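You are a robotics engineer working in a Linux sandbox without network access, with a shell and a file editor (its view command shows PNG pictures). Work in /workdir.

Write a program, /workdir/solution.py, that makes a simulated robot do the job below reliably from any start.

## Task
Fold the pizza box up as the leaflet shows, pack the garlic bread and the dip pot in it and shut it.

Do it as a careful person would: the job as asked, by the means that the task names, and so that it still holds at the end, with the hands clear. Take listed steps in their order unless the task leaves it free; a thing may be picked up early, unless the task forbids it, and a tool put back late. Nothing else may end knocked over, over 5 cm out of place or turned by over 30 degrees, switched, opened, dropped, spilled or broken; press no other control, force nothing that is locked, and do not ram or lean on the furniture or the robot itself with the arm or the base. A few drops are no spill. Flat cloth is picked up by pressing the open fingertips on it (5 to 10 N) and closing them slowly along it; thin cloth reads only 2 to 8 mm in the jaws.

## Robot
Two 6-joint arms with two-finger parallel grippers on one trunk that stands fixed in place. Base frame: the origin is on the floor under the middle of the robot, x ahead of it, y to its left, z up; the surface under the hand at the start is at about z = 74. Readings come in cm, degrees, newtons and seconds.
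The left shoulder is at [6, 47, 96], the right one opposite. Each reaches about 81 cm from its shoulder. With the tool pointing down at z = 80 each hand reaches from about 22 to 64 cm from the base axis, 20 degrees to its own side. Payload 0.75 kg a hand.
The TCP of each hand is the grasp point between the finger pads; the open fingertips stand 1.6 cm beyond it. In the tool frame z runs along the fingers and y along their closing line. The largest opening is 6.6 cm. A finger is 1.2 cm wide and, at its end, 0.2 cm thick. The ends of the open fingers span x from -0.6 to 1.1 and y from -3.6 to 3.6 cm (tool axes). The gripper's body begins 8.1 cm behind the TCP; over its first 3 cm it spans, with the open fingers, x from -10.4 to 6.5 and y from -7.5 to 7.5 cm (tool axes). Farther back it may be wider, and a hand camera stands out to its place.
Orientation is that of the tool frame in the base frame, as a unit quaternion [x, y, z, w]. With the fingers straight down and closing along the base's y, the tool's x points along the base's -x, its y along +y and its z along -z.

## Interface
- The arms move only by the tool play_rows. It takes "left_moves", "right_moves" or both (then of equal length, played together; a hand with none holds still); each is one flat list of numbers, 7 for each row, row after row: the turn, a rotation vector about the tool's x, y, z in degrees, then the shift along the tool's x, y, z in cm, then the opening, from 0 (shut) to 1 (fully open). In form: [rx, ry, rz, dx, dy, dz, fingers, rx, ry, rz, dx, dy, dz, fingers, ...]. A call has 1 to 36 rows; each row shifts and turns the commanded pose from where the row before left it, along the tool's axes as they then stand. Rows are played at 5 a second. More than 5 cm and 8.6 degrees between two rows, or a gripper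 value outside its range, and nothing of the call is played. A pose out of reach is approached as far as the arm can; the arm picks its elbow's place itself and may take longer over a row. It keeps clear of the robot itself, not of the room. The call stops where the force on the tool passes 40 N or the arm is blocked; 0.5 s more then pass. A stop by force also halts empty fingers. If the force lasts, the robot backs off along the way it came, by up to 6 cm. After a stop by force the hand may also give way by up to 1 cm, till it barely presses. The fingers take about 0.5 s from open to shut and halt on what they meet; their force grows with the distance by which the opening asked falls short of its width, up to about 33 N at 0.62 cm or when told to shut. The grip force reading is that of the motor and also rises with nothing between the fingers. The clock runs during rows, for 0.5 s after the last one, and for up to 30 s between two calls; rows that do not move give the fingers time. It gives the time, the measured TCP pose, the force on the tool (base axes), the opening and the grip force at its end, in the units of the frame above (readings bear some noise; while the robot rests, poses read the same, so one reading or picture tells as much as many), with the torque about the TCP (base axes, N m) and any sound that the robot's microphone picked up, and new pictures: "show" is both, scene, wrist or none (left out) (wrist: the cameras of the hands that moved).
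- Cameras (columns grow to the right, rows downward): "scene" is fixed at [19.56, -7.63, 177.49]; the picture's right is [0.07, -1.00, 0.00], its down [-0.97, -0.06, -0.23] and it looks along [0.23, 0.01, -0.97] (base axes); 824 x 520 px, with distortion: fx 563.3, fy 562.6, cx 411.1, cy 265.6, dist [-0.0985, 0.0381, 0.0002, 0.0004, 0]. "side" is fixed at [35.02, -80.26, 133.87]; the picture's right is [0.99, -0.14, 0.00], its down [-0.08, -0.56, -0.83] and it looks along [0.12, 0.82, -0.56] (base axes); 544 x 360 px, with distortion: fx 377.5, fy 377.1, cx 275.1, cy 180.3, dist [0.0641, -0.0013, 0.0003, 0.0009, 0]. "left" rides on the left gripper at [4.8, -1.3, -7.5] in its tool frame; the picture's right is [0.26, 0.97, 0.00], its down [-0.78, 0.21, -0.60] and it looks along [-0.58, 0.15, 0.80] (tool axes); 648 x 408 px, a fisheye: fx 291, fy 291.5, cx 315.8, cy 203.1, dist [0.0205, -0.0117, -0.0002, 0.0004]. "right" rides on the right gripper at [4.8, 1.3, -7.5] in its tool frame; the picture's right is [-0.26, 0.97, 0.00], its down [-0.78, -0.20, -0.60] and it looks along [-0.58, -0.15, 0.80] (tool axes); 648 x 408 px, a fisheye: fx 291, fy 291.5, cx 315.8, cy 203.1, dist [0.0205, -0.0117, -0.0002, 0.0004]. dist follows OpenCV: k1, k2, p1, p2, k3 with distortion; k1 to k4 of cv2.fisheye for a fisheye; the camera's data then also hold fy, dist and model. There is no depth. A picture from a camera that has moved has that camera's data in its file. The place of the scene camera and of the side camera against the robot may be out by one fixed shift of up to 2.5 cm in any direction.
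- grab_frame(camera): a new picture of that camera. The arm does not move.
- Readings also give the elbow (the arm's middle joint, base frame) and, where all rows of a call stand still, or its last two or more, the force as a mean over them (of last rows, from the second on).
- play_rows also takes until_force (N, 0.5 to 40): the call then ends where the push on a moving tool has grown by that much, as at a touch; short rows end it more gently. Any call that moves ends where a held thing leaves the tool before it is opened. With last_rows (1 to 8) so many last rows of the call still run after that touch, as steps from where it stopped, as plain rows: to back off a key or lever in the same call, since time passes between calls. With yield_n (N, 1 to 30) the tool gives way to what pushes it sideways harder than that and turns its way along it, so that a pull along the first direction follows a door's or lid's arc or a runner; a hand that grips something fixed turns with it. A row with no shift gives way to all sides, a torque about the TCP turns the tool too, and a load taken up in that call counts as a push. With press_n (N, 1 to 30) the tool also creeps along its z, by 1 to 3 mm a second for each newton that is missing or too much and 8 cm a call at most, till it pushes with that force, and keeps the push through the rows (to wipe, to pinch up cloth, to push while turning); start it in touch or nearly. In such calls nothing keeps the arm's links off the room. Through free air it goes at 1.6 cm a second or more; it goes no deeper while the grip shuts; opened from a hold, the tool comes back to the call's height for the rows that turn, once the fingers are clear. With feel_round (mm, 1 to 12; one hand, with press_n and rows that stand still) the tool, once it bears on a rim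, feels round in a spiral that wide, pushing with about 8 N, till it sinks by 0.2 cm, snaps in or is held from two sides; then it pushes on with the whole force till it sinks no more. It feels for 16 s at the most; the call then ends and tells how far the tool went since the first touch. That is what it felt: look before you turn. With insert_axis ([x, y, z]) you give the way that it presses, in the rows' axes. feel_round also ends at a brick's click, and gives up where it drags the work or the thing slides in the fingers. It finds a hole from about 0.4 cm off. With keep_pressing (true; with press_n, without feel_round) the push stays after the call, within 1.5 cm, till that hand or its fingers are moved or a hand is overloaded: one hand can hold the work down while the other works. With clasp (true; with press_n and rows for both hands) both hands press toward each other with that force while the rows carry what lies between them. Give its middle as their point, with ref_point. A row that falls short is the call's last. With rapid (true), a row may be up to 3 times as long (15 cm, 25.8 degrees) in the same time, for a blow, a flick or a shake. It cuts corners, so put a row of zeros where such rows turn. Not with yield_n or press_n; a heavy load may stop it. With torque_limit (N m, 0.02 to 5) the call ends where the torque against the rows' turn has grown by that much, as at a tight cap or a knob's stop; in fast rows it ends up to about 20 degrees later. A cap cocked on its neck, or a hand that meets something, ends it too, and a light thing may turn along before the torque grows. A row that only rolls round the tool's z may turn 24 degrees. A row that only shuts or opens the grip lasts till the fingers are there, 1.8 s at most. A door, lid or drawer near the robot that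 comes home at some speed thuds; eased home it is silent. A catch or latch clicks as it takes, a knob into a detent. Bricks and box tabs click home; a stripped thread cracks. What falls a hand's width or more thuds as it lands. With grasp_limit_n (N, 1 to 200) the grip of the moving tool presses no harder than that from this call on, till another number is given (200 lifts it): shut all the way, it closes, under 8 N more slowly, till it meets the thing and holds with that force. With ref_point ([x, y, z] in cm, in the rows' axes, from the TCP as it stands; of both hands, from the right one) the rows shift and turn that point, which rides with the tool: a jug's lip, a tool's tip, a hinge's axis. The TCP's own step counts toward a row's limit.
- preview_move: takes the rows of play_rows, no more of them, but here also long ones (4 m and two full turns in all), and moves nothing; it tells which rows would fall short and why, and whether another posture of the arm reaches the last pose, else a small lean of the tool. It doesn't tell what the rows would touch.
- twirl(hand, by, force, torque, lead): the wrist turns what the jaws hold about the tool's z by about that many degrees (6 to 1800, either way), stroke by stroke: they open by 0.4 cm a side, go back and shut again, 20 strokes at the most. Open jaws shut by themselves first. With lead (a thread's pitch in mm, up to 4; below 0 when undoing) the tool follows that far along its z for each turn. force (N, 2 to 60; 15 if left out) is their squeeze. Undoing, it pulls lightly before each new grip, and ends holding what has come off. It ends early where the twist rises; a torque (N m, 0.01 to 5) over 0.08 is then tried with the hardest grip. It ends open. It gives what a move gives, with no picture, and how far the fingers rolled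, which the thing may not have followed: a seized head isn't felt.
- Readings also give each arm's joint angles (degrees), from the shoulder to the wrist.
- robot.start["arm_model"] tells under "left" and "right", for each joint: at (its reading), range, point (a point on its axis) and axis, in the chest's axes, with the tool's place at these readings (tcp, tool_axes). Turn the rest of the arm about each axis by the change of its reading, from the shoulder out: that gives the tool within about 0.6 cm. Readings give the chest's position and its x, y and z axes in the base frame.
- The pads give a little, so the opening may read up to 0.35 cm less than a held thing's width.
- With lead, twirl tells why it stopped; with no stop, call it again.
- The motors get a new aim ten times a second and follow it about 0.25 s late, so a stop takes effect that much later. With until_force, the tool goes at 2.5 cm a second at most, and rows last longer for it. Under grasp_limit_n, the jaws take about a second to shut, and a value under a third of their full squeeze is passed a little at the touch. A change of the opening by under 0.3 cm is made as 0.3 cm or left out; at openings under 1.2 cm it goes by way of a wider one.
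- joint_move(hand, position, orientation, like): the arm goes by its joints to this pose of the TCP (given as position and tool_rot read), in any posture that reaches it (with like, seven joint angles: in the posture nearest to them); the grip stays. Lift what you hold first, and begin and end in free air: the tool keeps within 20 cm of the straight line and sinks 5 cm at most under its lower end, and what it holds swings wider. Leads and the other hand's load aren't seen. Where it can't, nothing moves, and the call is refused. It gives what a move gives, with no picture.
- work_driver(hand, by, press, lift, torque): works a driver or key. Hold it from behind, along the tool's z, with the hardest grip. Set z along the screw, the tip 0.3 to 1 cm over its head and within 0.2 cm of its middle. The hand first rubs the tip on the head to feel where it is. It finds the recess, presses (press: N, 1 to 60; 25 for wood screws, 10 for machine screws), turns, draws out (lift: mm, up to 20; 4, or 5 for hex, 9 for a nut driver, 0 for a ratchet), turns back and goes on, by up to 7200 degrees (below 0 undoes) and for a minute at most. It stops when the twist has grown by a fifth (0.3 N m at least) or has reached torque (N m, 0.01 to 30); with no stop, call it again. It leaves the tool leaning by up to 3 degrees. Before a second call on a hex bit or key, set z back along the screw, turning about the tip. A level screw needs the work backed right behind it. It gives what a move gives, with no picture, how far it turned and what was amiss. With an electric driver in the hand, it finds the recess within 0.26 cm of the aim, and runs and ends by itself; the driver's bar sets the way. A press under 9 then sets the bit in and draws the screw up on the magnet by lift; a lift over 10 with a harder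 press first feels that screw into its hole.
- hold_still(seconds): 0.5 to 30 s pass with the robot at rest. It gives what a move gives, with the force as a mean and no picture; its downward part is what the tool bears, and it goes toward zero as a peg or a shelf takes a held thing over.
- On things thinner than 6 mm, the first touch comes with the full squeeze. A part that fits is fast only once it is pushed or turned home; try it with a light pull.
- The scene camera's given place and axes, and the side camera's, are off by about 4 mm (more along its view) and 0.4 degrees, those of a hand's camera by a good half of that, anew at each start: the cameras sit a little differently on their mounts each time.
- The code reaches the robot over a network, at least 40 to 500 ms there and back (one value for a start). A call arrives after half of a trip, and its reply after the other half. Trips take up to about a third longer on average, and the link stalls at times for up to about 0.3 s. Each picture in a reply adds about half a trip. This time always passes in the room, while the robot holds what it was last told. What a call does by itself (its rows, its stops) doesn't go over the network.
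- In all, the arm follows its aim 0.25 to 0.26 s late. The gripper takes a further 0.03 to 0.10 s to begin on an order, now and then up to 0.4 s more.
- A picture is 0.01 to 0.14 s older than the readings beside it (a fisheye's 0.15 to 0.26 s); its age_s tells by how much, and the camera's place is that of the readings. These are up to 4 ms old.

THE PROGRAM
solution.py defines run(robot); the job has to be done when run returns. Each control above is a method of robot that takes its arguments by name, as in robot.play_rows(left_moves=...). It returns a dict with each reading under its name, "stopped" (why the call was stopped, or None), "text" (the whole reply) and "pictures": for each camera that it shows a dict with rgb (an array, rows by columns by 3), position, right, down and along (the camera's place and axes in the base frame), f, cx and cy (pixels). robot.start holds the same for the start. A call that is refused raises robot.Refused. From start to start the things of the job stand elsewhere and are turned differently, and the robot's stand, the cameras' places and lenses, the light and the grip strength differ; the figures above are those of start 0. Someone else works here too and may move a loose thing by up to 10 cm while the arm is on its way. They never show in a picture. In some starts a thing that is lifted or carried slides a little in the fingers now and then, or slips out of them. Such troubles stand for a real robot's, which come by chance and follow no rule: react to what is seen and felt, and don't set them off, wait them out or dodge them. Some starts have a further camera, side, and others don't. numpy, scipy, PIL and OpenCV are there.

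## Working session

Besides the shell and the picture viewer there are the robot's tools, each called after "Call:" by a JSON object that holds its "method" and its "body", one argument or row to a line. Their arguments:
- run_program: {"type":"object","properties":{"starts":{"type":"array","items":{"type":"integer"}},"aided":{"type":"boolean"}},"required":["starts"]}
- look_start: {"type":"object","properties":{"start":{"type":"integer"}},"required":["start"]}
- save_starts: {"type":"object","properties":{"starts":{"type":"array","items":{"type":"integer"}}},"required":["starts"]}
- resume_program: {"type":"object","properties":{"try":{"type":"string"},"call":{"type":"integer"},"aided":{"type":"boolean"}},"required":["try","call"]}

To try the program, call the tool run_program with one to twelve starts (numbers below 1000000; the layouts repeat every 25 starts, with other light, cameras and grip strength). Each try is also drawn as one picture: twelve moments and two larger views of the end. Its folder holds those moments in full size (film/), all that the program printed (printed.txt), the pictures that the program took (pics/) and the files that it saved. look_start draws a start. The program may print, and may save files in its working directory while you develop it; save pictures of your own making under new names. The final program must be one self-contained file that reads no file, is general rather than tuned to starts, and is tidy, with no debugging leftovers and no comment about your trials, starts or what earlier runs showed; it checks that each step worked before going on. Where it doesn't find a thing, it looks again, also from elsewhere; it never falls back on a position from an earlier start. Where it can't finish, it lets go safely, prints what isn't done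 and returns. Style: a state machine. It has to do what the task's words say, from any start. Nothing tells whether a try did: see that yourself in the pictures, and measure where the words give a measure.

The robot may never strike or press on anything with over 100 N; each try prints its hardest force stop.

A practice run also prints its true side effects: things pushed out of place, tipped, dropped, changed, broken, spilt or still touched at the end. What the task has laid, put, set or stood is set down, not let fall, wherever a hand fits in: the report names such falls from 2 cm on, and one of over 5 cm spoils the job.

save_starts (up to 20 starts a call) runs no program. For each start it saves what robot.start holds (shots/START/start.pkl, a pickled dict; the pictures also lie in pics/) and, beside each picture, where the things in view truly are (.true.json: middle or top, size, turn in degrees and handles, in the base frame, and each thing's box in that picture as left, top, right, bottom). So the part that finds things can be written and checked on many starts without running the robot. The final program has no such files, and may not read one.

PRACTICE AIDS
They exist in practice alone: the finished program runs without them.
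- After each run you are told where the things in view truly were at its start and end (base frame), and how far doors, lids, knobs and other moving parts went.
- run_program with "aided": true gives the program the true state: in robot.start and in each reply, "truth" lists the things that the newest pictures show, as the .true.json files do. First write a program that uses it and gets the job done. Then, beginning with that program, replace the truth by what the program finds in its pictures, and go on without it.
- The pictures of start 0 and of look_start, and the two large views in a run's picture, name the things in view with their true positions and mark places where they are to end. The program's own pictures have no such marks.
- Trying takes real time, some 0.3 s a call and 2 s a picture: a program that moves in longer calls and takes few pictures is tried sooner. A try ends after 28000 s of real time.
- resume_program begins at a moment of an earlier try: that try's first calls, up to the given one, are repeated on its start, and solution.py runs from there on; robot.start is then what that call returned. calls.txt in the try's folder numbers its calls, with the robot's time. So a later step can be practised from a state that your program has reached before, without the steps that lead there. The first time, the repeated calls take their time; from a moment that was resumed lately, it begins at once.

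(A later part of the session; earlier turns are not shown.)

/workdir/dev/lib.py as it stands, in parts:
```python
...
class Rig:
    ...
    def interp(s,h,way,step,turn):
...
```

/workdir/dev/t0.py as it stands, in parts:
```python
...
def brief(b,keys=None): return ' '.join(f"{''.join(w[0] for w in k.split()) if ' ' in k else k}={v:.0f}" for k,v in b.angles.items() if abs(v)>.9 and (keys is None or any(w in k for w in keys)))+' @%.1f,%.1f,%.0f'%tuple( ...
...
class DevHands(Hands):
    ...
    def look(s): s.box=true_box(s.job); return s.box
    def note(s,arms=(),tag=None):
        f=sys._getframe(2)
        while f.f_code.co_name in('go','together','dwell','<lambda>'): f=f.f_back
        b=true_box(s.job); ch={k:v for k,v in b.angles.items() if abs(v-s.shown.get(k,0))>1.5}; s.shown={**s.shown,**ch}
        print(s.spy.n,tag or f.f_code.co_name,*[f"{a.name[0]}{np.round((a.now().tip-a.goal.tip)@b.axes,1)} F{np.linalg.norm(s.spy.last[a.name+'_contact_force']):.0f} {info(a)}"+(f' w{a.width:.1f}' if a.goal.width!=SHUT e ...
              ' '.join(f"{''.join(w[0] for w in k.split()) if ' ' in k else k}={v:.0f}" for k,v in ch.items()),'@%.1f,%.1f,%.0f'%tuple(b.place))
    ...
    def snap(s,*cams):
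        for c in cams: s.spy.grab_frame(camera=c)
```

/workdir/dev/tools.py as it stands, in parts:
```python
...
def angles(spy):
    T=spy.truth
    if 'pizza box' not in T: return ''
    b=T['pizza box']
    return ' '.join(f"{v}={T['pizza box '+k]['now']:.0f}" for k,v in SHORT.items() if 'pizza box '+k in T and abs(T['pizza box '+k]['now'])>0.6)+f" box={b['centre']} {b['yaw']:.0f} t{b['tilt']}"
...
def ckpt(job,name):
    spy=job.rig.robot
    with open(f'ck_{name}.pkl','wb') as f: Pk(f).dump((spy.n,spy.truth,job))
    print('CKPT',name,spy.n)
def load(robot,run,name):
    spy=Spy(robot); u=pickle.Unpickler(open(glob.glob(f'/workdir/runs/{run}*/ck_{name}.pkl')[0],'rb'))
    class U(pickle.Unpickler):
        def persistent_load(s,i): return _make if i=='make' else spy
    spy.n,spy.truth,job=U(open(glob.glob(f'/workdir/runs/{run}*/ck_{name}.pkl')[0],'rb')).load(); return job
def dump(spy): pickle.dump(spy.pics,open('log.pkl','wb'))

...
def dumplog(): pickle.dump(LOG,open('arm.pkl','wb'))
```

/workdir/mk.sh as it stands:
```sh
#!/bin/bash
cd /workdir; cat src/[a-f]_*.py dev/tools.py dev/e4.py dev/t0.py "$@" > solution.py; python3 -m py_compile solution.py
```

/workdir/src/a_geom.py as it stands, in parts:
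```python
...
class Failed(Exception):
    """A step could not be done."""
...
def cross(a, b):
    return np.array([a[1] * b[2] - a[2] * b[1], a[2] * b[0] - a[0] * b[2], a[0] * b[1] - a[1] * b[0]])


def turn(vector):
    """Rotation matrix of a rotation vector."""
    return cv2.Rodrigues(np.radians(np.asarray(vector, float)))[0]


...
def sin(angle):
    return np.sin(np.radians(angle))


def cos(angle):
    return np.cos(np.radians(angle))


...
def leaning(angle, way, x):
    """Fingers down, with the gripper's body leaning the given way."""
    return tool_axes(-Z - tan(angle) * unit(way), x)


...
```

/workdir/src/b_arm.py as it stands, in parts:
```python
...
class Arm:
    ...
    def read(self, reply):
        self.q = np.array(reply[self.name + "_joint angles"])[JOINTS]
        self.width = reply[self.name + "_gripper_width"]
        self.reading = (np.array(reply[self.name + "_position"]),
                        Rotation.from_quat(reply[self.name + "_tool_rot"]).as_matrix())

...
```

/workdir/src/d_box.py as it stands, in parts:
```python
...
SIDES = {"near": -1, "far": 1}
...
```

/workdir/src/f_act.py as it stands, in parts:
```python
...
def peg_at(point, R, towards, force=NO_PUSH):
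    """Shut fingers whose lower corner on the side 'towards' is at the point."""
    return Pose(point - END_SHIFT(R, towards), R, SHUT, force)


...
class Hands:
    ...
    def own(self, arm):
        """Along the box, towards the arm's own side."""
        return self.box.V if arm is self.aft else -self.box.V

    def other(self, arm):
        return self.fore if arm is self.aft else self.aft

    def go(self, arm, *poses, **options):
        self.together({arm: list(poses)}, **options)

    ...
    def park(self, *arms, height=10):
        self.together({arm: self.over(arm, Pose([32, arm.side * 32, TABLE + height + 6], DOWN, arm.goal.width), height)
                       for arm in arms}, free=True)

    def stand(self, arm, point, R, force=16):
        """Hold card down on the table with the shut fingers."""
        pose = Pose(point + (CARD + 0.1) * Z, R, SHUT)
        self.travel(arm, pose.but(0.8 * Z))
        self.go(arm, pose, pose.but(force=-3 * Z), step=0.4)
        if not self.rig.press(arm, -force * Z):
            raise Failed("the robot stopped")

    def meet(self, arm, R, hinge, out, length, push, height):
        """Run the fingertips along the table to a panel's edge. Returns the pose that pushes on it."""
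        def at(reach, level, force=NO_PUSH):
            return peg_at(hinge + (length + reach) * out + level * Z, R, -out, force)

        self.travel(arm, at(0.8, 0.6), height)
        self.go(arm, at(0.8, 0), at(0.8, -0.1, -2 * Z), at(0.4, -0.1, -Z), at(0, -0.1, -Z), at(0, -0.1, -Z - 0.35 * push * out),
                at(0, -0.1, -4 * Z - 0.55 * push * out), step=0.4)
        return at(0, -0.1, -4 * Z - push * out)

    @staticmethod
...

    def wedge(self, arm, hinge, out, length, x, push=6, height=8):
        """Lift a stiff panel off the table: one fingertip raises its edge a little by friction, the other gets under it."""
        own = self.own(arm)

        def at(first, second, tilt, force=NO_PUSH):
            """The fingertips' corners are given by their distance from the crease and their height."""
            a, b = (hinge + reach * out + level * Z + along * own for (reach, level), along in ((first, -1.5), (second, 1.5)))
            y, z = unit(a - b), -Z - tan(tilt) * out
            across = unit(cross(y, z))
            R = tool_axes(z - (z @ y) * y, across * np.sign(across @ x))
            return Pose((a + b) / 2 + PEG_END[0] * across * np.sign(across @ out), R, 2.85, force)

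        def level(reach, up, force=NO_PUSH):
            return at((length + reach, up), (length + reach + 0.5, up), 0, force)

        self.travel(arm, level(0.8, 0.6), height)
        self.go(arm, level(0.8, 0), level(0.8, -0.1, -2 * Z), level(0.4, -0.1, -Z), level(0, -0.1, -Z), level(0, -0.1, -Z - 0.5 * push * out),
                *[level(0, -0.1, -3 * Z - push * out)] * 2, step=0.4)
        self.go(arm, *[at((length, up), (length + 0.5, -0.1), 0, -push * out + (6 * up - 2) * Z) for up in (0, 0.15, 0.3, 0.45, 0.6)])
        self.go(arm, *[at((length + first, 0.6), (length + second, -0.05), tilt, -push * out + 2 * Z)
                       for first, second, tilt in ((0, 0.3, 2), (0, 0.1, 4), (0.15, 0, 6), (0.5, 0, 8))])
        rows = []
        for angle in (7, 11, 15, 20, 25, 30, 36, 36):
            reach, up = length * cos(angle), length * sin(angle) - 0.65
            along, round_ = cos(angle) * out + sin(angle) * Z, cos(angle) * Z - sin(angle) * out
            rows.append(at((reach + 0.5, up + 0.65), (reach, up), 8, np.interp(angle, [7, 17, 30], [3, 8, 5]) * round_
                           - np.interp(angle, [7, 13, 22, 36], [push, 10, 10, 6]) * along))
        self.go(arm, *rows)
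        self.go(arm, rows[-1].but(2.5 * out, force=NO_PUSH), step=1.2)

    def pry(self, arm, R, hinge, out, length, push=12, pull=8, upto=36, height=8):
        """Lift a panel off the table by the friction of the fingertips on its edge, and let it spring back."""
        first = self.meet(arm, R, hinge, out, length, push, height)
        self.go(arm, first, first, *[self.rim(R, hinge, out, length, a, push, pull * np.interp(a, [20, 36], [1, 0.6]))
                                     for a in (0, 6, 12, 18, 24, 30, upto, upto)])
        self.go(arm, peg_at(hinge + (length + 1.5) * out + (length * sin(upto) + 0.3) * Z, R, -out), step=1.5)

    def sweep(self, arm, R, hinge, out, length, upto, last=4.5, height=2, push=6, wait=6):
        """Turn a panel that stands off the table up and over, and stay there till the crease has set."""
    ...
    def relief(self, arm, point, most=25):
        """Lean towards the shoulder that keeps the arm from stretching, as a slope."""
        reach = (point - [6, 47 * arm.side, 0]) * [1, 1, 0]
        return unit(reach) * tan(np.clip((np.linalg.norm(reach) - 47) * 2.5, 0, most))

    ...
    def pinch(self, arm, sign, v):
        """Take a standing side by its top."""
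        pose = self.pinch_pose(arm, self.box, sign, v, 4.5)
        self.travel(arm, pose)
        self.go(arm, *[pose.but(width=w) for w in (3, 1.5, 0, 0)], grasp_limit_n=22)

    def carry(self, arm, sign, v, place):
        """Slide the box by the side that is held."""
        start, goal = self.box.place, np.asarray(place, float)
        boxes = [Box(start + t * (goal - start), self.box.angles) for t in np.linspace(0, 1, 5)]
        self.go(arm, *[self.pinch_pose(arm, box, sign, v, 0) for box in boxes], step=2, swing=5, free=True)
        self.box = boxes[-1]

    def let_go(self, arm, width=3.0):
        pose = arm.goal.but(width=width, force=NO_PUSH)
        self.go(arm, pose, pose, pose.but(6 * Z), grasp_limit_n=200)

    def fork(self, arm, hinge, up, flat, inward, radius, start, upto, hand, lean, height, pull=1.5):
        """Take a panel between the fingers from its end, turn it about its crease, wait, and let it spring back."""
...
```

View /workdir/start0/pics/000_scene.png

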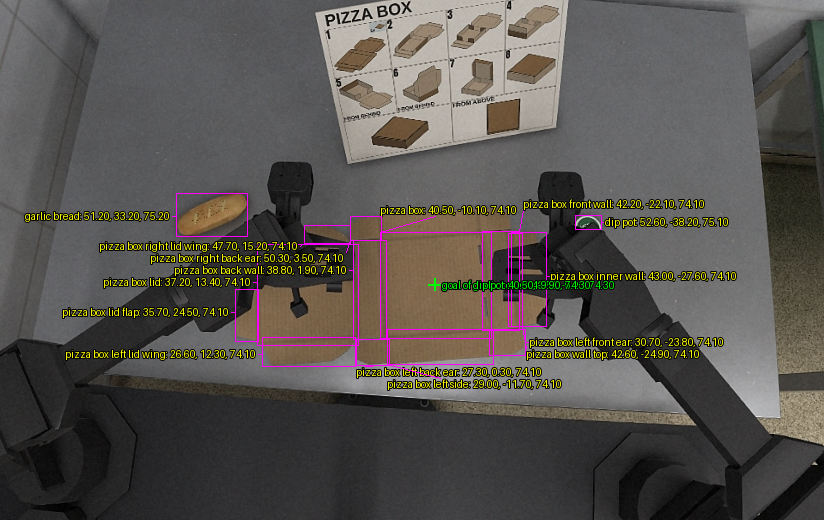

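```bash
cd /workdir; python3 - <<'E'
import re
s=open('src/f_act.py').read()
a=s.index('    def wedge('); b=s.index('    def pry(')
s=s[:a]+s[b:]
s=s.replace('END_SHIFT','corner_shift')
open('src/f_act.py','w').write(s)
E
cat dev/y2.py; cat dev/x13.py; cat dev/g2.py; cat common.py | head -80
```

```text
def run(robot):
    job=load(robot,'039','station'); d=DevHands(job); spy=d.spy; d.quiet=True; A,B=d.fore,d.aft
    try:
        b=d.look(); d.stand(A,b.at(0,3),leaning(32,d.own(A)*cos(40)+b.U*sin(40),-b.U),17)
        def trial(arm,name,v,lean,tilt,press,push,calls,height=8):
            sign=SIDES[name]; b=d.look(); out=sign*b.U; own=d.own(arm); h=b.at(sign*9.17,v); L=4.87
            R=tool_axes(-Z-tan(lean)*own-tan(tilt)*out,own); P=lambda r,w,F=0*Z:pad_at(h+(L+r)*out+w*Z,R,-out,F)
            def E():
                b2=d.look(); e=arm.now().tip-P(0,0).tip-(b2.origin-b.origin); a=b2.angles[name+' side']
                return ' [%.1f: %.2f %.2f F%.0f]'%(a,e@out+L-L*cos(a)+(arm.width-3.2)/2,e[2]-L*sin(a),np.linalg.norm(spy.last[arm.name+'_contact_force']))
            d.travel(arm,P(.8,.6),height); d.go(arm,P(.8,0),P(.8,-.1,-2*Z),P(.4,-.1,-Z),P(0,-.1,-Z),P(0,-.1,-Z-3*out),P(0,-.1,-2*Z-6*out),step=.4); s=name+E()
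            d.go(arm,P(0,-.1,-press/2*Z-6*out),P(0,-.1,-press*Z-6*out)); s+=E()
            e=arm.now().tip-P(0,0).tip; r0=e@out; z0=e[2]+.05
            d.go(arm,P(r0,z0,-press*Z-push*out)); s+=E()
            for c in calls:
                d.go(arm,*[P(r0+L*cos(a)-L,z0+L*sin(a),-push*(cos(a)*out+sin(a)*Z)*np.interp(a,[22,36],[1,.6])+np.interp(a,[0,17,22,34],[0,10,10,5])*(cos(a)*Z-sin(a)*out)) for a in c]); s+=E()
            d.go(arm,arm.goal.but(2*out,force=0*Z),step=1.5); print(s,E()); d.snap(arm.name)
            return d.look().angles[name+' side']>1
        for k,(lean,tilt,press,push) in enumerate(((14,3,14,10),(20,1,14,12),(14,6,16,12),(6,3,14,12))):
            if trial(B,'near',3.7,lean,tilt,press,push,[[0,3,6,10],[14,18,22],[27,32,36]],8 if k==0 else 2): break
    except Failed as e: print('FAILED',e)
    dumplog(); dump(spy)
def run(robot):
    job=load(robot,'051','hook'); d=Dev2(job); A,B=d.A,d.B; spy=d.spy; d.keys='Ls Rs Lfe Rfe fw wt iw'.split()
    try:
        d.look(); f=d.f; V=f.V; S=4.8
        def lead(a,e,r=4.3):
            L=np.array([-9.65-4.9*cos(a)+r*cos(e)-.25*sin(e),.15+4.9*sin(a)+r*sin(e)+.25*cos(e)])
            T=L-S*np.array([cos(35),sin(35)]); return d.straddle(*T,35,S,2*V)
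        p=lead(43,84).but(-2.5*V,force=0*Z); d.go(A,A.goal.but(-4*V),p.but(-2*V),p,free=True); d.st('ready',A)
        d.go(A,lead(43,84),lead(55,65),lead(65,48),step=1); d.st('a65',A)
        d.go(A,lead(72,36),d.straddle(-10.7,4.3,35,S,3*V),step=1); d.st('a80',A)
        d.go(A,d.straddle(-9.8,4.2,35,S,6*V),step=.5); d.st('a90',A)
        for lam in (25,15,5):
            d.go(A,d.straddle(-9.8,4.2,lam,S,6*V-2*Z),step=.5,swing=3); d.st(f'l{lam}',A)
        ckpt(job,'flat')
        for e in (20,35,50,65,80,90):
            L=np.array([-8.96+3.8*cos(e)+.15*sin(e),5.05-3.8*sin(e)+.15*cos(e)])
            d.go(A,d.straddle(-9.8,L[1],0,L[0]+9.8,(6-6*sin(e))*V-6*cos(e)*Z),step=.4); d.st(f'e{e} w{A.width}',A)
        ckpt(job,'down')
        d.go(A,A.goal.but(width=.3),A.goal.but(width=.3),A.goal.but(width=.3)); d.st(f'sq w{A.width}',A)
        d.go(A,A.goal.but(width=3),A.goal.but(width=3),A.goal.but(8*Z,width=3)); d.st('off',A); ckpt(job,'front'); d.snap('left')
    except Failed as e: print('FAILED',e)
    dumplog(); dump(spy)
END=np.array([.52,.37]); TAPER=np.array([.21,.41])
def peg_at(point,R,toward,force=0*Z):
    return Pose(point-END@np.abs(toward@R[:,:2])*toward+END@np.abs(R[2,:2])*Z,R,.3,force)
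def overhang(R,toward):
    return (TAPER@np.abs(toward@R[:,:2])-toward@R[:,2])/-R[2,2]
class Dev2(Dev1):
    keys=None
    def st(s,tag,a):
        t=angles(s.spy).split(' box='); print(tag,s.err(a),s.F(a),info(a),' '.join(w for w in t[0].split() if s.keys is None or w.split('=')[0] in s.keys),t[1])
    def pry(s,arm,R,hinge,N,L,push=13,press=4,pull=8,upto=40,height=8):
        P=lambda r,w,F=0*Z:peg_at(hinge+r*N+w*Z,R,-N,F)
        s.travel(arm,P(L+.8,.6),height)
        s.go(arm,P(L+.8,0),P(L+.8,-.1,-2*Z),P(L+.4,-.1,-Z),P(L,-.1,-Z),P(L,-.1,-Z-4*N),P(L,-.1,-press*Z-6*N),step=.4)
        way=[P(L,-.1,-press*Z-push*N)]*2
        for a in (0,4,8,12,17,22,28,34,upto):
            rad=cos(a)*N+sin(a)*Z; way.append(P(L*cos(a),L*sin(a)-.1,-push*rad*min(1,1.4-a/45)+pull*min(1,a/10)*(cos(a)*Z-sin(a)*N)*min(1,1.4-a/45)))
        s.go(arm,*way); s.st('pry',arm)
        s.go(arm,P(L+1.5,L*sin(upto)+.3),step=1.5)
    def arc(s,R,hinge,N,L,a,F=4.5,deep=1.2):
        t=cos(a)*Z-sin(a)*N
        if a<=90:
            w=max(.15,L*sin(a)-deep)
            return peg_at(hinge+(L*cos(a)+.15*sin(a)+max(0,overhang(R,-N))*(L*sin(a)-w))*N+w*Z,R,-N,F*t*min(1,a/35)-F/2*N*cos(a))
        return peg_at(hinge+(L-deep)*(cos(a)*N+sin(a)*Z)+.15*Z-.15*t,R,-N,F*t)
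    def snap(s,*cams):
        for c in cams: s.spy.grab_frame(camera=c)
    def front_hook(s,upto=150):
        A,B=s.A,s.B; s.look(); f=s.f
        s.stand(B,0,-12.6,35,f.V+.2*f.U,force=17,height=8); s.look(); f=s.f; V=f.V
        R=tool_axes(-Z+tan(22)*V,-f.U)
        for i in range(4):
            s.pry(A,R,f.at(0,-14.55),-V,5.42,upto=48,height=8 if i==0 else 2); s.look(); f=s.f
            if s.ang('wt')+s.ang('iw')>5: break
        s.rise(B,h=8); s.stand(B,0,4,27,f.V+.3*f.U,force=17); s.look(); f=s.f
        R=tool_axes(-Z+tan(25)*V,-f.U); h=f.at(0,-14.55); L=5.42
        s.travel(A,peg_at(h-(L+1.5)*V+.2*Z,R,V),2)
        s.go(A,*[s.arc(R,h,-V,L,a) for a in np.r_[15:91:7.5,np.linspace(98,upto,7)]],step=1); s.st('hook',A)
        s.go(A,*[s.arc(R,h,-V,L,a,F=0) for a in np.linspace(upto-10,55,6)],step=1.2); s.st('free',A)
        R=tool_axes(-Z+tan(26)*V,-f.U)
        for i in range(4):
            s.look(); h=s.f.at(0,-9.65); s.pry(A,R,h,-V,5.05,height=2); s.st('rel',A)
            if s.ang('fw')>7: break
        s.look(); h=s.f.at(0,-9.65); L=4.9; s.travel(A,peg_at(h-(L+1.2)*V+.15*Z,R,V),1)
        s.go(A,*[s.arc(R,h,-V,L,a) for a in np.arange(10,61,5)],step=1); s.st('60',A)
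        for a in (75,90):
            s.go(A,*[s.arc(R,h,-V,L,x,F=6) for x in (a-10,a-5,a)],step=1); s.st(str(a),A)
        s.go(A,*[s.arc(R,h,-V,L,a,F=0) for a in (80,70,60,50,40)],s.arc(R,h,-V,L,35,F=0).but(-V),step=1.2); s.st('free',A)
    def straddle(s,v,w,lean,width,F=0*Z,skew=.15,u=0):
        """(v,w): the end of the trailing finger's inner face."""
        f=s.f; y=cos(lean)*f.V+sin(lean)*Z; z=unit(sin(lean)*f.V-cos(lean)*Z-skew*min(1,lean/25)*f.U)
        return Pose(f.at(u,v,w)+y*width/2,tool_axes(z,-f.U),width,F)
import pickle,json,glob,numpy as np,cv2
def truth(i):
    T={}
    for f in glob.glob(f'/workdir/shots/{i}/pics/*.true.json'):
        for t in json.load(open(f))['things']: T[t['name']]=t
    return T
def start(i): return pickle.load(open(f'/workdir/shots/{i}/start.pkl','rb'))
def project(c,P):
    P=np.asarray(P,float).reshape(-1,3)-np.array(c['position'])
    X=P@np.array(c['right']);Y=P@np.array(c['down']);Z=P@np.array(c['along'])
    d=np.array(c['dist'])
    if c['model']=='fisheye':
        r=np.hypot(X,Y);th=np.arctan2(r,Z);t2=th*th
        td=th*(1+d[0]*t2+d[1]*t2**2+d[2]*t2**3+d[3]*t2**4)
        x=X/np.maximum(r,1e-9)*td;y=Y/np.maximum(r,1e-9)*td
    else:
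        a=X/Z;b=Y/Z;r2=a*a+b*b;k=1+d[0]*r2+d[1]*r2**2+d[4]*r2**3
        x=a*k+2*d[2]*a*b+d[3]*(r2+2*a*a);y=b*k+d[2]*(r2+2*b*b)+2*d[3]*a*b
    return np.stack([c['f']*x+c['cx'],c['fy']*y+c['cy']],-1)
def ortho(c,o,yaw,ur,vr,res,z=74.3):
    u=np.arange(ur[0],ur[1],res);v=np.arange(vr[0],vr[1],res)
    U,V=np.meshgrid(u,v);cs,sn=np.cos(np.radians(yaw)),np.sin(np.radians(yaw))
    P=np.stack([o[0]+cs*U-sn*V,o[1]+sn*U+cs*V,np.full(U.shape,z)],-1)
    px=project(c,P).reshape(U.shape+(2,)).astype(np.float32)
    return cv2.remap(c['rgb'],px[...,0],px[...,1],cv2.INTER_CUBIC)
from scipy.spatial.transform import Rotation as Rot
np.set_printoptions(precision=2, suppress=True, linewidth=200)
def plane(c,o,a,b,ar,br,res):
    U,V=np.meshgrid(np.arange(ar[0],ar[1],res),np.arange(br[0],br[1],res))
    P=np.asarray(o)+U[...,None]*a+V[...,None]*b
    px=project(c,P).reshape(U.shape+(2,)).astype(np.float32)
    return cv2.remap(c['rgb'],px[...,0],px[...,1],cv2.INTER_CUBIC)
def gam(x,g=0.6): return (255*(x/255.)**g).astype(np.uint8)
def pose(r,h): return np.array(r[h+'_position']),Rot.from_quat(r[h+'_tool_rot']).as_matrix()
def last(): return sorted(glob.glob('/workdir/runs/*'))[-1]
def log(d=None): return pickle.load(open((d or last())+'/log.pkl','rb'))
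def sheet(ims,cols,path='m1.png',scale=1.0):
    h=max(i.shape[0] for i in ims);w=max(i.shape[1] for i in ims)
    ims=[np.pad(i,((0,h-i.shape[0]),(0,w-i.shape[1]),(0,0))) for i in ims]
    while len(ims)%cols: ims.append(np.zeros_like(ims[0]))
    m=np.vstack([np.hstack(ims[r:r+cols]) for r in range(0,len(ims),cols)])
    cv2.imwrite('/workdir/'+path,cv2.resize(m,None,fx=scale,fy=scale,interpolation=cv2.INTER_AREA if scale<1 else cv2.INTER_CUBIC)[...,::-1])
def label(im,t):
    im=im.copy();cv2.putText(im,str(t),(4,16),0,0.55,(255,255,0),2);return im
```

```bash
cd /workdir; cat > dev/y4.py <<'E'
class D(DevHands):
    def side(s,name,upto=152,last=12):
        sign=SIDES[name]; arm=s.fore if sign>0 else s.aft; H=s.other(arm); b=s.look(); out=sign*b.U; key=name+' side'
        v=1.5 if sign>0 else 3; hd=48 if sign>0 else 40; sv=-sign
        s.stand(H,b.at(0,v),leaning(31,s.own(H)*cos(hd)-out*sin(hd),-b.U),17)
        for it in range(14):
            b=s.look(); out=sign*b.U; own=s.own(arm); a=b.angles[key]
            if a>80: break
            s.quiet=True
            if a<6: s.pry(arm,leaning(25,own,-b.U),b.at(sign*9.17,v+sv*.7),out,4.87,(12,9,13,10)[it%4],height=8 if it==0 else 2)
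            else: s.sweep(arm,turn(cross(Z,out)*(0 if sign<0 else 8))@leaning(25,own,-b.U),b.at(sign*9.17,v+6*sv),out,4.87,upto,last,height=2 if a<15 else 7)
            s.quiet=False; print(name,it,'%.1f'%s.look().angles[key])
        else: raise Failed('no lift')
        s.park(arm,H)
    def shift(s,arm,name,v,place):
        s.look(); s.pinch(arm,SIDES[name],v); s.carry(arm,SIDES[name],v,place); s.note([arm],'carried')
    def ear(s,name,end,upto=150):
        sign=SIDES[name]; e=-1 if end=='front' else 1; arm=s.fore if e<0 else s.aft; H=s.other(arm); m=s.aft.side
        s.shift(H,name,-e*3,[35 if sign>0 else 42,m*(-e*3+(1 if sign>0 else -3)),(-10 if m>0 else 190)]); b=s.look()
        a0=max(-20,min(0,b.angles[f'{name} {end} ear']))
        s.fork(arm,b.at(sign*9.17,e*9.32,2.7),Z,e*b.V,-sign*b.U,4.2,a0,upto,sign,lambda d,p:d@s.relief(arm,p),8)
        s.let_go(H); s.park(arm,H)
def run(robot):
    job=load(robot,'039','station'); d=D(job); spy=d.spy
    try:
        d.side('far'); d.side('near'); ckpt(job,'sides')
        d.ear('near','back'); d.ear('near','front'); ckpt(job,'near'); d.ear('far','back'); d.ear('far','front'); ckpt(job,'ears')
    except Failed as e: print('FAILED',e)
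    print(brief(d.look())); dumplog(); dump(spy)
E
./mk.sh dev/y4.py
```

```text
(no output)
```

Call:
{"method": "resume_program", "body": {
  "try": "039_start1",
  "call": 25,
  "aided": true
}}

```text
start 1: the program ran to its end; ended at 184 s after 62 calls; force stops 0; side effects: pizza box left side is still touched; picture: runs/075_start1/film.png
truly, at the start (base frame, cm): pizza box middle [38.6, -1.4, 74.1], turned 7.0 degrees; garlic bread middle [56.6, 39.3, 75.2], turned 115.0 degrees; pizza box inside top [38.5, -1.2, 74.3], turned 7.0 degrees; dip pot middle [41.4, -38.5, 75.1], turned 73.0 degrees; pizza box back wall middle [37.0, 10.6, 74.1], turned to -0.0 degrees (shut 90.0, open 0.0); pizza box left back ear middle [25.5, 9.0, 74.1], turned to 0.0 degrees (shut 90.0, open 0.0); pizza box lid middle [35.5, 22.1, 74.1], turned to 0.0 degrees (shut 90.0, open 0.0); pizza box left lid wing middle [24.9, 21.1, 74.1], turned to 0.0 degrees (shut 90.0, open 0.0); pizza box right back ear middle [48.5, 12.1, 74.1], turned to 0.0 degrees (shut 90.0, open 0.0); pizza box left side middle [27.0, -2.9, 74.1], turned to 0.0 degrees (shut 90.0, open 0.0); pizza box left front ear middle [28.7, -15.1, 74.1], turned to -0.0 degrees (shut 90.0, open 0.0); pizza box right lid wing middle [46.0, 23.8, 74.1], turned to 0.0 degrees (shut 90.0, open 0.0); pizza box front wall middle [40.1, -13.4, 74.1], turned to -0.0 degrees (shut 90.0, open 0.0); pizza box wall top middle [40.5, -16.2, 74.1], turned to -0.0 degrees (shut 90.0, open 0.0); pizza box inner wall middle [40.9, -18.9, 74.1], turned to 0.0 degrees (shut 90.0, open 0.0); pizza box right side middle [50.1, 0.1, 74.1], turned to 0.0 degrees (shut 90.0, open 0.0)
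truly, at the end (base frame, cm): pizza box middle [41.5, -0.1, 74.2], turned -11.0 degrees; garlic bread middle [56.6, 39.3, 75.2], turned 115.0 degrees; pizza box inside top [41.6, 0.1, 74.4], turned -11.0 degrees; dip pot middle [41.4, -38.5, 75.1], turned 73.0 degrees; pizza box left side middle [32.6, 1.6, 76.8], turned to 90.0 degrees (shut 90.0, open 0.0); pizza box left back ear middle [37.0, 10.6, 76.7], turned to 82.9 degrees (shut 90.0, open 0.0); pizza box back wall middle [43.8, 11.9, 74.2], turned to -0.1 degrees (shut 90.0, open 0.0); pizza box left front ear middle [29.2, -9.9, 76.8], turned to -24.0 degrees (shut 90.0, open 0.0); pizza box front wall middle [39.3, -12.0, 74.2], turned to 0.1 degrees (shut 90.0, open 0.0); pizza box right side middle [50.5, -1.7, 76.6], turned to 92.1 degrees (shut 90.0, open 0.0); pizza box wall top middle [38.8, -14.7, 74.2], turned to -0.0 degrees (shut 90.0, open 0.0); pizza box left lid wing middle [35.6, 25.6, 74.3], turned to 0.1 degrees (shut 90.0, open 0.0); pizza box right back ear middle [54.3, 9.2, 76.7], turned to -40.3 degrees (shut 90.0, open 0.0); pizza box lid middle [45.9, 23.3, 74.3], turned to -0.0 degrees (shut 90.0, open 0.0); pizza box inner wall middle [38.3, -17.4, 74.2], turned to -0.0 degrees (shut 90.0, open 0.0); pizza box right front ear middle [50.2, -13.4, 76.7], turned to -40.2 degrees (shut 90.0, open 0.0)
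truly, parts that move: pizza box back wall turns from 90 (shut) to 0 (open) degrees: -0 at the start, -0.3 to 0.2 on the way, -0.1 at the end; pizza box left back ear turns from 90 (shut) to 0 (open) degrees: 0 at the start, -44.8 to 142 on the way, 82.9 at the end; pizza box lid turns from 90 (shut) to 0 (open) degrees: 0 at the start, 0 to 0.1 on the way, -0 at the end; pizza box left lid wing turns from 90 (shut) to 0 (open) degrees: 0 at the start, 0 to 0.1 on the way, 0.1 at the end; pizza box right back ear turns from 90 (shut) to 0 (open) degrees: 0 at the start, -75.3 to 0 on the way, -40.3 at the end; pizza box left side turns from 90 (shut) to 0 (open) degrees: 0 at the start, 0 to 151.8 on the way, 90 at the end; pizza box left front ear turns from 90 (shut) to 0 (open) degrees: -0 at the start, -48.7 to 0.1 on the way, -24 at the end; pizza box right lid wing turns from 90 (shut) to 0 (open) degrees: 0 at the start, 0 to 0 on the way, 0 at the end
far 0 2.6
far 1 11.9
40 dwelt fs=160 ffe=-75 fbe=-75 @39.6,-8.1,-18
far 2 92.7
near 0 0.7
near 1 0.1
near 2 -0.0
near 3 0.0
near 4 0.9
near 5 11.7
73 dwelt ns=152 nfe=-49 nbe=-45 fs=92 ffe=-40 fbe=-40 @41.1,-7.8,-19
near 6 88.5
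CKPT sides 75
77 pinch r[ 0.2  0.  -0.2] F7 d39p20 w0.2 ns=89 nfe=-24 nbe=-21 @40.5,-8.1,-19
78 carried r[-0.2 -0.1 -0.2] F15 d41p26 w0.2  @41.9,-6.1,-10
80 fork l[0.5 0.4 0.2] F18 d48p35 w1.0 nbe=142 @41.9,-5.7,-9
81 dwelt  @41.9,-5.7,-9
82 fork l[-0.5  0.6 -2.3] F27 d51p59 w2.4 nbe=83 @41.9,-5.5,-9
86 pinch l[-0.1  0.3 -0.5] F9 d49p41 w0.2  @41.9,-5.4,-9
87 carried l[-0.1 -0.1  0.2] F20 d45p38 w0.2  @41.8,-0.5,-11
FAILED the right hand does not reach [ 28.8 -11.5  82. ]
ns=90 nfe=-24 nbe=83 fs=92 ffe=-40 fbe=-40 @41.8,-0.5,-11
```

```bash
cd /workdir; python3 - <<'E'
s=open('dev/y4.py').read()
s=s.replace("(-10 if m>0 else 190)])","(lambda y:y if m>0 else 180-y)(3 if (sign,e)==(-1,-1) else -10)])")
s=s[:s.index('def run')]
open('dev/y4.py','w').write(s)
E
cat > dev/r.py <<'E'
def run(robot):
    job=load(robot,'075','sides'); d=D(job); spy=d.spy
    try:
        d.ear('near','back'); d.ear('near','front'); ckpt(job,'near'); d.ear('far','back'); d.ear('far','front'); ckpt(job,'ears')
    except Failed as e: print('FAILED',e)
    print(brief(d.look())); dumplog(); dump(spy)
E
./mk.sh dev/y4.py dev/r.py
```

```text
(no output)
```

Call:
{"method": "resume_program", "body": {
  "try": "075_start1",
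  "call": 75,
  "aided": true
}}

```text
start 1: the program ran to its end; ended at 198 s after 14 calls; force stops 0; side effects: pizza box left side is still touched; pizza box left front ear is still touched; picture: runs/076_start1/film.png
truly, at the start (base frame, cm): pizza box middle [38.6, -1.4, 74.1], turned 7.0 degrees; garlic bread middle [56.6, 39.3, 75.2], turned 115.0 degrees; pizza box inside top [38.5, -1.2, 74.3], turned 7.0 degrees; dip pot middle [41.4, -38.5, 75.1], turned 73.0 degrees; pizza box back wall middle [37.0, 10.6, 74.1], turned to -0.0 degrees (shut 90.0, open 0.0); pizza box left back ear middle [25.5, 9.0, 74.1], turned to 0.0 degrees (shut 90.0, open 0.0); pizza box lid middle [35.5, 22.1, 74.1], turned to 0.0 degrees (shut 90.0, open 0.0); pizza box left lid wing middle [24.9, 21.1, 74.1], turned to 0.0 degrees (shut 90.0, open 0.0); pizza box right back ear middle [48.5, 12.1, 74.1], turned to 0.0 degrees (shut 90.0, open 0.0); pizza box left side middle [27.0, -2.9, 74.1], turned to 0.0 degrees (shut 90.0, open 0.0); pizza box left front ear middle [28.7, -15.1, 74.1], turned to -0.0 degrees (shut 90.0, open 0.0); pizza box right lid wing middle [46.0, 23.8, 74.1], turned to 0.0 degrees (shut 90.0, open 0.0); pizza box front wall middle [40.1, -13.4, 74.1], turned to -0.0 degrees (shut 90.0, open 0.0); pizza box wall top middle [40.5, -16.2, 74.1], turned to -0.0 degrees (shut 90.0, open 0.0); pizza box inner wall middle [40.9, -18.9, 74.1], turned to 0.0 degrees (shut 90.0, open 0.0); pizza box right side middle [50.1, 0.1, 74.1], turned to 0.0 degrees (shut 90.0, open 0.0)
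truly, at the end (base frame, cm): pizza box middle [41.7, 0.0, 74.6], turned 3.0 degrees; garlic bread middle [56.6, 39.3, 75.2], turned 115.0 degrees; pizza box inside top [41.7, 0.2, 74.8], turned 3.0 degrees; dip pot middle [41.4, -38.5, 75.1], turned 73.0 degrees; pizza box left front ear middle [35.1, -7.6, 77.4], turned to 135.1 degrees (shut 90.0, open 0.0); pizza box left side middle [32.6, -0.5, 77.4], turned to 88.5 degrees (shut 90.0, open 0.0); pizza box left back ear middle [34.9, 9.3, 77.3], turned to 84.1 degrees (shut 90.0, open 0.0); pizza box front wall middle [42.3, -12.1, 74.7], turned to 0.2 degrees (shut 90.0, open 0.0); pizza box wall top middle [42.5, -14.9, 74.7], turned to -0.0 degrees (shut 90.0, open 0.0); pizza box back wall middle [41.1, 12.1, 74.6], turned to 0.2 degrees (shut 90.0, open 0.0); pizza box inner wall middle [42.6, -17.6, 74.7], turned to -0.0 degrees (shut 90.0, open 0.0); pizza box right side middle [50.9, 0.5, 76.8], turned to 92.1 degrees (shut 90.0, open 0.0); pizza box right front ear middle [53.3, -11.0, 76.8], turned to -40.3 degrees (shut 90.0, open 0.0); pizza box left lid wing middle [29.9, 23.5, 75.0], turned to 0.1 degrees (shut 90.0, open 0.0); pizza box right back ear middle [52.1, 11.9, 76.7], turned to -40.4 degrees (shut 90.0, open 0.0); pizza box lid middle [40.5, 23.7, 74.6], turned to 0.1 degrees (shut 90.0, open 0.0)
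truly, parts that move: pizza box back wall turns from 90 (shut) to 0 (open) degrees: -0 at the start, -0.5 to 0.2 on the way, 0.2 at the end; pizza box left back ear turns from 90 (shut) to 0 (open) degrees: 0 at the start, -44.8 to 144.4 on the way, 84.1 at the end; pizza box lid turns from 90 (shut) to 0 (open) degrees: 0 at the start, 0 to 0.1 on the way, 0.1 at the end; pizza box left lid wing turns from 90 (shut) to 0 (open) degrees: 0 at the start, 0 to 0.1 on the way, 0.1 at the end; pizza box right back ear turns from 90 (shut) to 0 (open) degrees: 0 at the start, -75.3 to 0 on the way, -40.4 at the end; pizza box left side turns from 90 (shut) to 0 (open) degrees: 0 at the start, 0 to 151.8 on the way, 88.5 at the end; pizza box left front ear turns from 90 (shut) to 0 (open) degrees: -0 at the start, -48.7 to 135.1 on the way, 135.1 at the end; pizza box right lid wing turns from 90 (shut) to 0 (open) degrees: 0 at the start, 0 to 0 on the way, 0 at the end
77 pinch r[ 0.2  0.  -0.2] F3 d39p20 w0.2 ns=89 nfe=-24 nbe=-21 fs=92 ffe=-40 fbe=-40 @40.5,-8.1,-19
78 carried r[-0.2 -0.1 -0.2] F16 d41p26 w0.2  @41.9,-6.1,-10
80 fork l[0.5 0.3 0.1] F16 d48p35 w1.0 nbe=144 @42.0,-5.7,-9
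81 dwelt  @42.0,-5.7,-9
82 fork l[-0.6  0.5 -2.2] F24 d52p59 w2.5 nbe=84 @41.9,-5.4,-9
86 pinch l[-0.1  0.4 -0.4] F9 d49p41 w0.2  @41.8,-5.4,-9
87 carried l[-0.2 -0.   0. ] F20 d45p33 w0.2  @41.9,-0.6,2
   TEXT 89 right hand out of reach, approached as far as the arm can: row 34 (row 34: the arm would meet the other arm; short by 0.4 cm and 6.0 degrees)
stopped: out of reach
89 fork r[ 1.1 -0.6 -0. ] F21 d48p48 w0.8 nfe=135 @42.0,-0.4,3
FAILED out of reach
ns=88 nfe=135 nbe=84 fs=92 ffe=-40 fbe=-40 @42.0,-0.4,3
```

```bash
cd /workdir; sed -i 's/s.shift(H,name,-e\*3,/s.shift(H,name,-e*5.8,/' dev/y4.py; ./mk.sh dev/y4.py dev/r.py
```

```text
(no output)
```

Call:
{"method": "resume_program", "body": {
  "try": "075_start1",
  "call": 75,
  "aided": true
}}

```text
start 1: the program ran to its end; ended at 283 s after 36 calls; force stops 0; side effects: none; picture: runs/077_start1/film.png
truly, at the start (base frame, cm): pizza box middle [38.6, -1.4, 74.1], turned 7.0 degrees; garlic bread middle [56.6, 39.3, 75.2], turned 115.0 degrees; pizza box inside top [38.5, -1.2, 74.3], turned 7.0 degrees; dip pot middle [41.4, -38.5, 75.1], turned 73.0 degrees; pizza box back wall middle [37.0, 10.6, 74.1], turned to -0.0 degrees (shut 90.0, open 0.0); pizza box left back ear middle [25.5, 9.0, 74.1], turned to 0.0 degrees (shut 90.0, open 0.0); pizza box lid middle [35.5, 22.1, 74.1], turned to 0.0 degrees (shut 90.0, open 0.0); pizza box left lid wing middle [24.9, 21.1, 74.1], turned to 0.0 degrees (shut 90.0, open 0.0); pizza box right back ear middle [48.5, 12.1, 74.1], turned to 0.0 degrees (shut 90.0, open 0.0); pizza box left side middle [27.0, -2.9, 74.1], turned to 0.0 degrees (shut 90.0, open 0.0); pizza box left front ear middle [28.7, -15.1, 74.1],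 turned to -0.0 degrees (shut 90.0, open 0.0); pizza box right lid wing middle [46.0, 23.8, 74.1], turned to 0.0 degrees (shut 90.0, open 0.0); pizza box front wall middle [40.1, -13.4, 74.1], turned to -0.0 degrees (shut 90.0, open 0.0); pizza box wall top middle [40.5, -16.2, 74.1], turned to -0.0 degrees (shut 90.0, open 0.0); pizza box inner wall middle [40.9, -18.9, 74.1], turned to 0.0 degrees (shut 90.0, open 0.0); pizza box right side middle [50.1, 0.1, 74.1], turned to 0.0 degrees (shut 90.0, open 0.0)
truly, at the end (base frame, cm): pizza box middle [34.9, 4.1, 74.2], turned -9.0 degrees; garlic bread middle [56.6, 39.3, 75.2], turned 115.0 degrees; pizza box inside top [34.9, 4.3, 74.3], turned -9.0 degrees; dip pot middle [41.4, -38.5, 75.1], turned 73.0 degrees; pizza box left lid wing middle [28.2, 29.6, 74.2], turned to 0.1 degrees (shut 90.0, open 0.0); pizza box lid middle [38.6, 27.6, 74.1], turned to -0.0 degrees (shut 90.0, open 0.0); pizza box lid flap middle [40.4, 38.6, 74.2], turned to 0.1 degrees (shut 90.0, open 0.0); pizza box left back ear middle [30.0, 14.6, 76.7], turned to 85.2 degrees (shut 90.0, open 0.0); pizza box back wall middle [36.8, 16.1, 74.2], turned to 0.0 degrees (shut 90.0, open 0.0); pizza box right lid wing middle [49.2, 26.2, 74.2], turned to 0.1 degrees (shut 90.0, open 0.0); pizza box inner wall middle [32.2, -13.3, 74.3], turned to -0.0 degrees (shut 90.0, open 0.0); pizza box right back ear middle [42.8, 12.6, 76.7], turned to 83.9 degrees (shut 90.0, open 0.0); pizza box wall top middle [32.6, -10.6, 74.2], turned to 0.0 degrees (shut 90.0, open 0.0); pizza box front wall middle [33.0, -7.8, 74.2], turned to 0.8 degrees (shut 90.0, open 0.0); pizza box right front ear middle [39.7, -6.5, 76.7], turned to 81.2 degrees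 (shut 90.0, open 0.0); pizza box left side middle [25.8, 5.6, 76.6], turned to 88.3 degrees (shut 90.0, open 0.0)
truly, parts that move: pizza box back wall turns from 90 (shut) to 0 (open) degrees: -0 at the start, -1.4 to 0.5 on the way, 0 at the end; pizza box left back ear turns from 90 (shut) to 0 (open) degrees: 0 at the start, -21.2 to 147.6 on the way, 85.2 at the end; pizza box lid turns from 90 (shut) to 0 (open) degrees: 0 at the start, -0.6 to 0.1 on the way, -0 at the end; pizza box left lid wing turns from 90 (shut) to 0 (open) degrees: 0 at the start, 0 to 0.1 on the way, 0.1 at the end; pizza box right back ear turns from 90 (shut) to 0 (open) degrees: 0 at the start, -40.4 to 145.5 on the way, 83.9 at the end; pizza box left side turns from 90 (shut) to 0 (open) degrees: 0 at the start, 0 to 90.4 on the way, 88.3 at the end; pizza box left front ear turns from 90 (shut) to 0 (open) degrees: -0 at the start, -24.1 to 144.3 on the way, 83.5 at the end; pizza box right lid wing turns from 90 (shut) to 0 (open) degrees: 0 at the start, 0 to 0.1 on the way, 0.1 at the end
77 pinch r[0.2 0.2 0. ] F5 d36p17 w0.2 ns=89 nfe=-24 nbe=-21 fs=92 ffe=-40 fbe=-40 @40.5,-8.1,-19
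78 carried r[-0.2 -0.1 -0.1] F16 d38p23 w0.2  @42.0,-6.3,-11
80 fork l[ 0.  -0.   0.2] F16 d48p35 w0.9 nbe=147 @42.0,-5.7,-8
81 dwelt  @42.0,-5.7,-8
82 fork l[-0.  -0.   0.1] F8 d52p58 w2.3 nbe=85 @42.0,-5.7,-9
86 pinch l[-0.2  0.3 -0.5] F9 d47p39 w0.2  @42.0,-5.7,-9
87 carried l[-0.1  0.1  0.1] F18 d43p30 w0.2  @41.9,-0.5,2
89 fork r[ 0.1 -0.   0.1] F18 d48p48 w1.0 nfe=143 @41.4,-0.9,0
90 dwelt  @41.4,-0.9,0
91 fork r[-0.  -0.1 -0.2] F10 d49p61 w2.4 nfe=84 @41.8,-0.5,2
CKPT near 93
95 pinch r[ 0.  -0.2 -0.2] F22 d56p58 w0.2 fs=90 @41.8,-0.4,2
96 carried r[ 0.4  0.  -0.2] F20 d47p36 w0.2  @35.6,-1.8,-10
98 fork l[-0.2 -0.  -0.1] F6 d58p75 w0.9 fbe=146 @35.9,-1.6,-13
99 dwelt  @35.9,-1.7,-13
100 fork l[-0.1  0.1  0. ] F8 d50p53 w2.2 fbe=84 @35.6,-1.8,-11
104 pinch l[-0.1  0.4 -0.7] F11 d55p57 w0.2  @35.6,-1.8,-11
105 carried l[-0.4  0.1 -0.6] F24 d51p50 w0.2 fs=89 @34.8,3.6,-10
107 fork r[-0.4  0.  -0.2] F26 d54p60 w0.8 ffe=139 @35.2,3.5,-8
108 dwelt  @35.3,3.5,-8
109 fork r[ 0.1 -0.3 -0.2] F9 d51p63 w2.3 ffe=81 @35.2,3.7,-9
CKPT ears 111
ns=88 nfe=84 nbe=85 fs=88 ffe=81 fbe=84 @35.2,3.7,-9
```

```bash
cd /workdir
cat > dev/y5.py <<'E'
class D2(D):
    def hook(s):
        A,B=s.fore,s.aft; b=s.look()
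        s.stand(B,b.at(0,-12.6),leaning(35,b.V+.2*b.U,-b.U),17)
        for i in range(8):
            b=s.look()
            if b.angles['top']+b.angles['inner']>6: break
            s.quiet=True; s.pry(A,leaning(22,-b.V,-b.U),b.at(0,-14.55),-b.V,5.42,13,upto=44,height=8 if i==0 else 2); s.quiet=False; print(brief(s.look(),('top','inner','front')))
        s.stand(B,b.at(0,4),leaning(27,b.V+.3*b.U,-b.U),17); b=s.look()
        s.sweep(A,leaning(25,-b.V,-b.U),b.at(0,-14.55),-b.V,5.42,155,6,push=4)
    def knee(s):
        A,B=s.fore,s.aft
        for i in range(8):
            b=s.look()
            if b.angles['front']>7: break
            s.quiet=True; s.pry(A,leaning(26,-b.V,-b.U),b.at(0,-9.65),-b.V,5.05,13,upto=40,height=7 if i==0 else 2); s.quiet=False; print(brief(s.look(),('top','inner','front')))
def run(robot):
    job=load(robot,'077','ears'); d=D2(job); spy=d.spy
    try:
        d.hook(); ckpt(job,'hook'); d.knee(); ckpt(job,'knee'); d.snap('scene','right')
    except Failed as e: print('FAILED',e)
    print(brief(d.look())); dumplog(); dump(spy)
E
./mk.sh dev/y4.py dev/y5.py
```

```text
(no output)
```

Call:
{"method": "resume_program", "body": {
  "try": "077_start1",
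  "call": 111,
  "aided": true
}}

```text
start 1: the program ran to its end; ended at 320 s after 20 calls; force stops 1, the hardest at 40 N; side effects: pizza box is still touched; picture: runs/078_start1/film.png
truly, at the start (base frame, cm): pizza box middle [38.6, -1.4, 74.1], turned 7.0 degrees; garlic bread middle [56.6, 39.3, 75.2], turned 115.0 degrees; pizza box inside top [38.5, -1.2, 74.3], turned 7.0 degrees; dip pot middle [41.4, -38.5, 75.1], turned 73.0 degrees; pizza box back wall middle [37.0, 10.6, 74.1], turned to -0.0 degrees (shut 90.0, open 0.0); pizza box left back ear middle [25.5, 9.0, 74.1], turned to 0.0 degrees (shut 90.0, open 0.0); pizza box lid middle [35.5, 22.1, 74.1], turned to 0.0 degrees (shut 90.0, open 0.0); pizza box left lid wing middle [24.9, 21.1, 74.1], turned to 0.0 degrees (shut 90.0, open 0.0); pizza box right back ear middle [48.5, 12.1, 74.1], turned to 0.0 degrees (shut 90.0, open 0.0); pizza box left side middle [27.0, -2.9, 74.1], turned to 0.0 degrees (shut 90.0, open 0.0); pizza box left front ear middle [28.7, -15.1, 74.1], turned to -0.0 degrees (shut 90.0, open 0.0); pizza box right lid wing middle [46.0, 23.8, 74.1], turned to 0.0 degrees (shut 90.0, open 0.0); pizza box front wall middle [40.1, -13.4, 74.1], turned to -0.0 degrees (shut 90.0, open 0.0); pizza box wall top middle [40.5, -16.2, 74.1], turned to -0.0 degrees (shut 90.0, open 0.0); pizza box inner wall middle [40.9, -18.9, 74.1], turned to 0.0 degrees (shut 90.0, open 0.0); pizza box right side middle [50.1, 0.1, 74.1], turned to 0.0 degrees (shut 90.0, open 0.0)
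truly, at the end (base frame, cm): pizza box middle [34.8, 4.7, 74.1], turned -9.0 degrees; garlic bread middle [56.6, 39.3, 75.2], turned 115.0 degrees; pizza box inside top [34.9, 4.8, 74.3], turned -9.0 degrees; dip pot middle [41.4, -38.5, 75.1], turned 73.0 degrees; pizza box inner wall middle [32.0, -12.7, 74.6], turned to -1.0 degrees (shut 90.0, open 0.0); pizza box wall top middle [32.4, -10.1, 74.2], turned to 9.7 degrees (shut 90.0, open 0.0); pizza box right back ear middle [42.8, 13.1, 76.7], turned to 83.9 degrees (shut 90.0, open 0.0); pizza box back wall middle [36.8, 16.6, 74.1], turned to 0.0 degrees (shut 90.0, open 0.0); pizza box left back ear middle [30.0, 15.1, 76.7], turned to 85.2 degrees (shut 90.0, open 0.0); pizza box front wall middle [32.9, -7.3, 74.2], turned to 0.0 degrees (shut 90.0, open 0.0); pizza box right side middle [43.9, 3.2, 76.6], turned to 88.3 degrees (shut 90.0, open 0.0); pizza box left side middle [25.7, 6.1, 76.6], turned to 88.3 degrees (shut 90.0, open 0.0); pizza box right front ear middle [39.5, -6.0, 76.7], turned to 81.1 degrees (shut 90.0, open 0.0); pizza box left front ear middle [27.0, -3.8, 76.7], turned to 83.4 degrees (shut 90.0, open 0.0); pizza box lid middle [38.7, 28.1, 74.2], turned to -0.0 degrees (shut 90.0, open 0.0); pizza box right lid wing middle [49.2, 26.7, 74.2], turned to 0.1 degrees (shut 90.0, open 0.0)
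truly, parts that move: pizza box back wall turns from 90 (shut) to 0 (open) degrees: -0 at the start, -1.4 to 0.5 on the way, 0 at the end; pizza box left back ear turns from 90 (shut) to 0 (open) degrees: 0 at the start, -21.2 to 147.6 on the way, 85.2 at the end; pizza box lid turns from 90 (shut) to 0 (open) degrees: 0 at the start, -0.6 to 0.1 on the way, -0 at the end; pizza box left lid wing turns from 90 (shut) to 0 (open) degrees: 0 at the start, 0 to 0.1 on the way, 0.1 at the end; pizza box right back ear turns from 90 (shut) to 0 (open) degrees: 0 at the start, -40.4 to 145.5 on the way, 83.9 at the end; pizza box left side turns from 90 (shut) to 0 (open) degrees: 0 at the start, 0 to 90.4 on the way, 88.3 at the end; pizza box left front ear turns from 90 (shut) to 0 (open) degrees: -0 at the start, -24.1 to 144.3 on the way, 83.4 at the end; pizza box right lid wing turns from 90 (shut) to 0 (open) degrees: 0 at the start, 0 to 0.1 on the way, 0.1 at the end
top=1 nfe=84 ffe=81 @35.2,3.7,-9
top=4 inner=-1 nfe=83 ffe=81 @35.2,3.7,-9
top=10 inner=-1 nfe=83 ffe=81 @35.2,3.8,-9
   TEXT 131 stops so far: 1, the hardest at 40 N
   TEXT 131 stopped in row 7 (right hand): the force on the tool passed its limit at 40 N (the readings are from after the stop); the commanded pose is now the measured one
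stopped: stopped in row 7 (right hand): the force on the tool passed its limit at 40 N (the readings are from after the stop); the commanded pose is now the measured one
FAILED the robot stopped
top=10 inner=-1 ns=88 nfe=83 nbe=85 fs=88 ffe=81 fbe=84 @35.1,4.3,-9
```

```bash
cd /workdir; python3 - <<'E'
s=open('src/f_act.py').read()
s=s.replace('''        self.go(arm, at(0.8, 0), at(0.8, -0.1, -2 * Z), at(0.4, -0.1, -Z), at(0, -0.1, -Z), at(0, -0.1, -Z - 0.35 * push * out),
                at(0, -0.1, -4 * Z - 0.55 * push * out), step=0.4)
        return at(0, -0.1, -4 * Z - push * out)
''','''        rows = [at(0.8, 0), at(0.8, -0.1, -2 * Z), at(0.4, -0.1, -Z), at(0, -0.1, -Z)]
        if push:
            rows += [at(0, -0.1, -Z - 0.35 * push * out), at(0, -0.1, -4 * Z - 0.55 * push * out)]
        self.go(arm, *rows, step=0.4)
        return at(0, -0.1, -4 * Z - push * out)
''')
s=s.replace('''        first = self.meet(arm, R, hinge, out, length, push, height)
        self.go(arm, first, *[at(a, push, np.interp(a, [upto - 14, upto], [4.5, last])) for a in np.linspace(0, upto, int(upto / 8))])
''','''        self.meet(arm, R, hinge, out, length, 0, height)
        self.go(arm, at(1, push / 2, 0), *[at(a, push, np.interp(a, [upto - 14, upto], [4.5, last])) for a in np.linspace(3, upto, int(upto / 8))])
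''')
open('src/f_act.py','w').write(s)
E
./mk.sh dev/y4.py dev/y5.py
```

```text
(no output)
```

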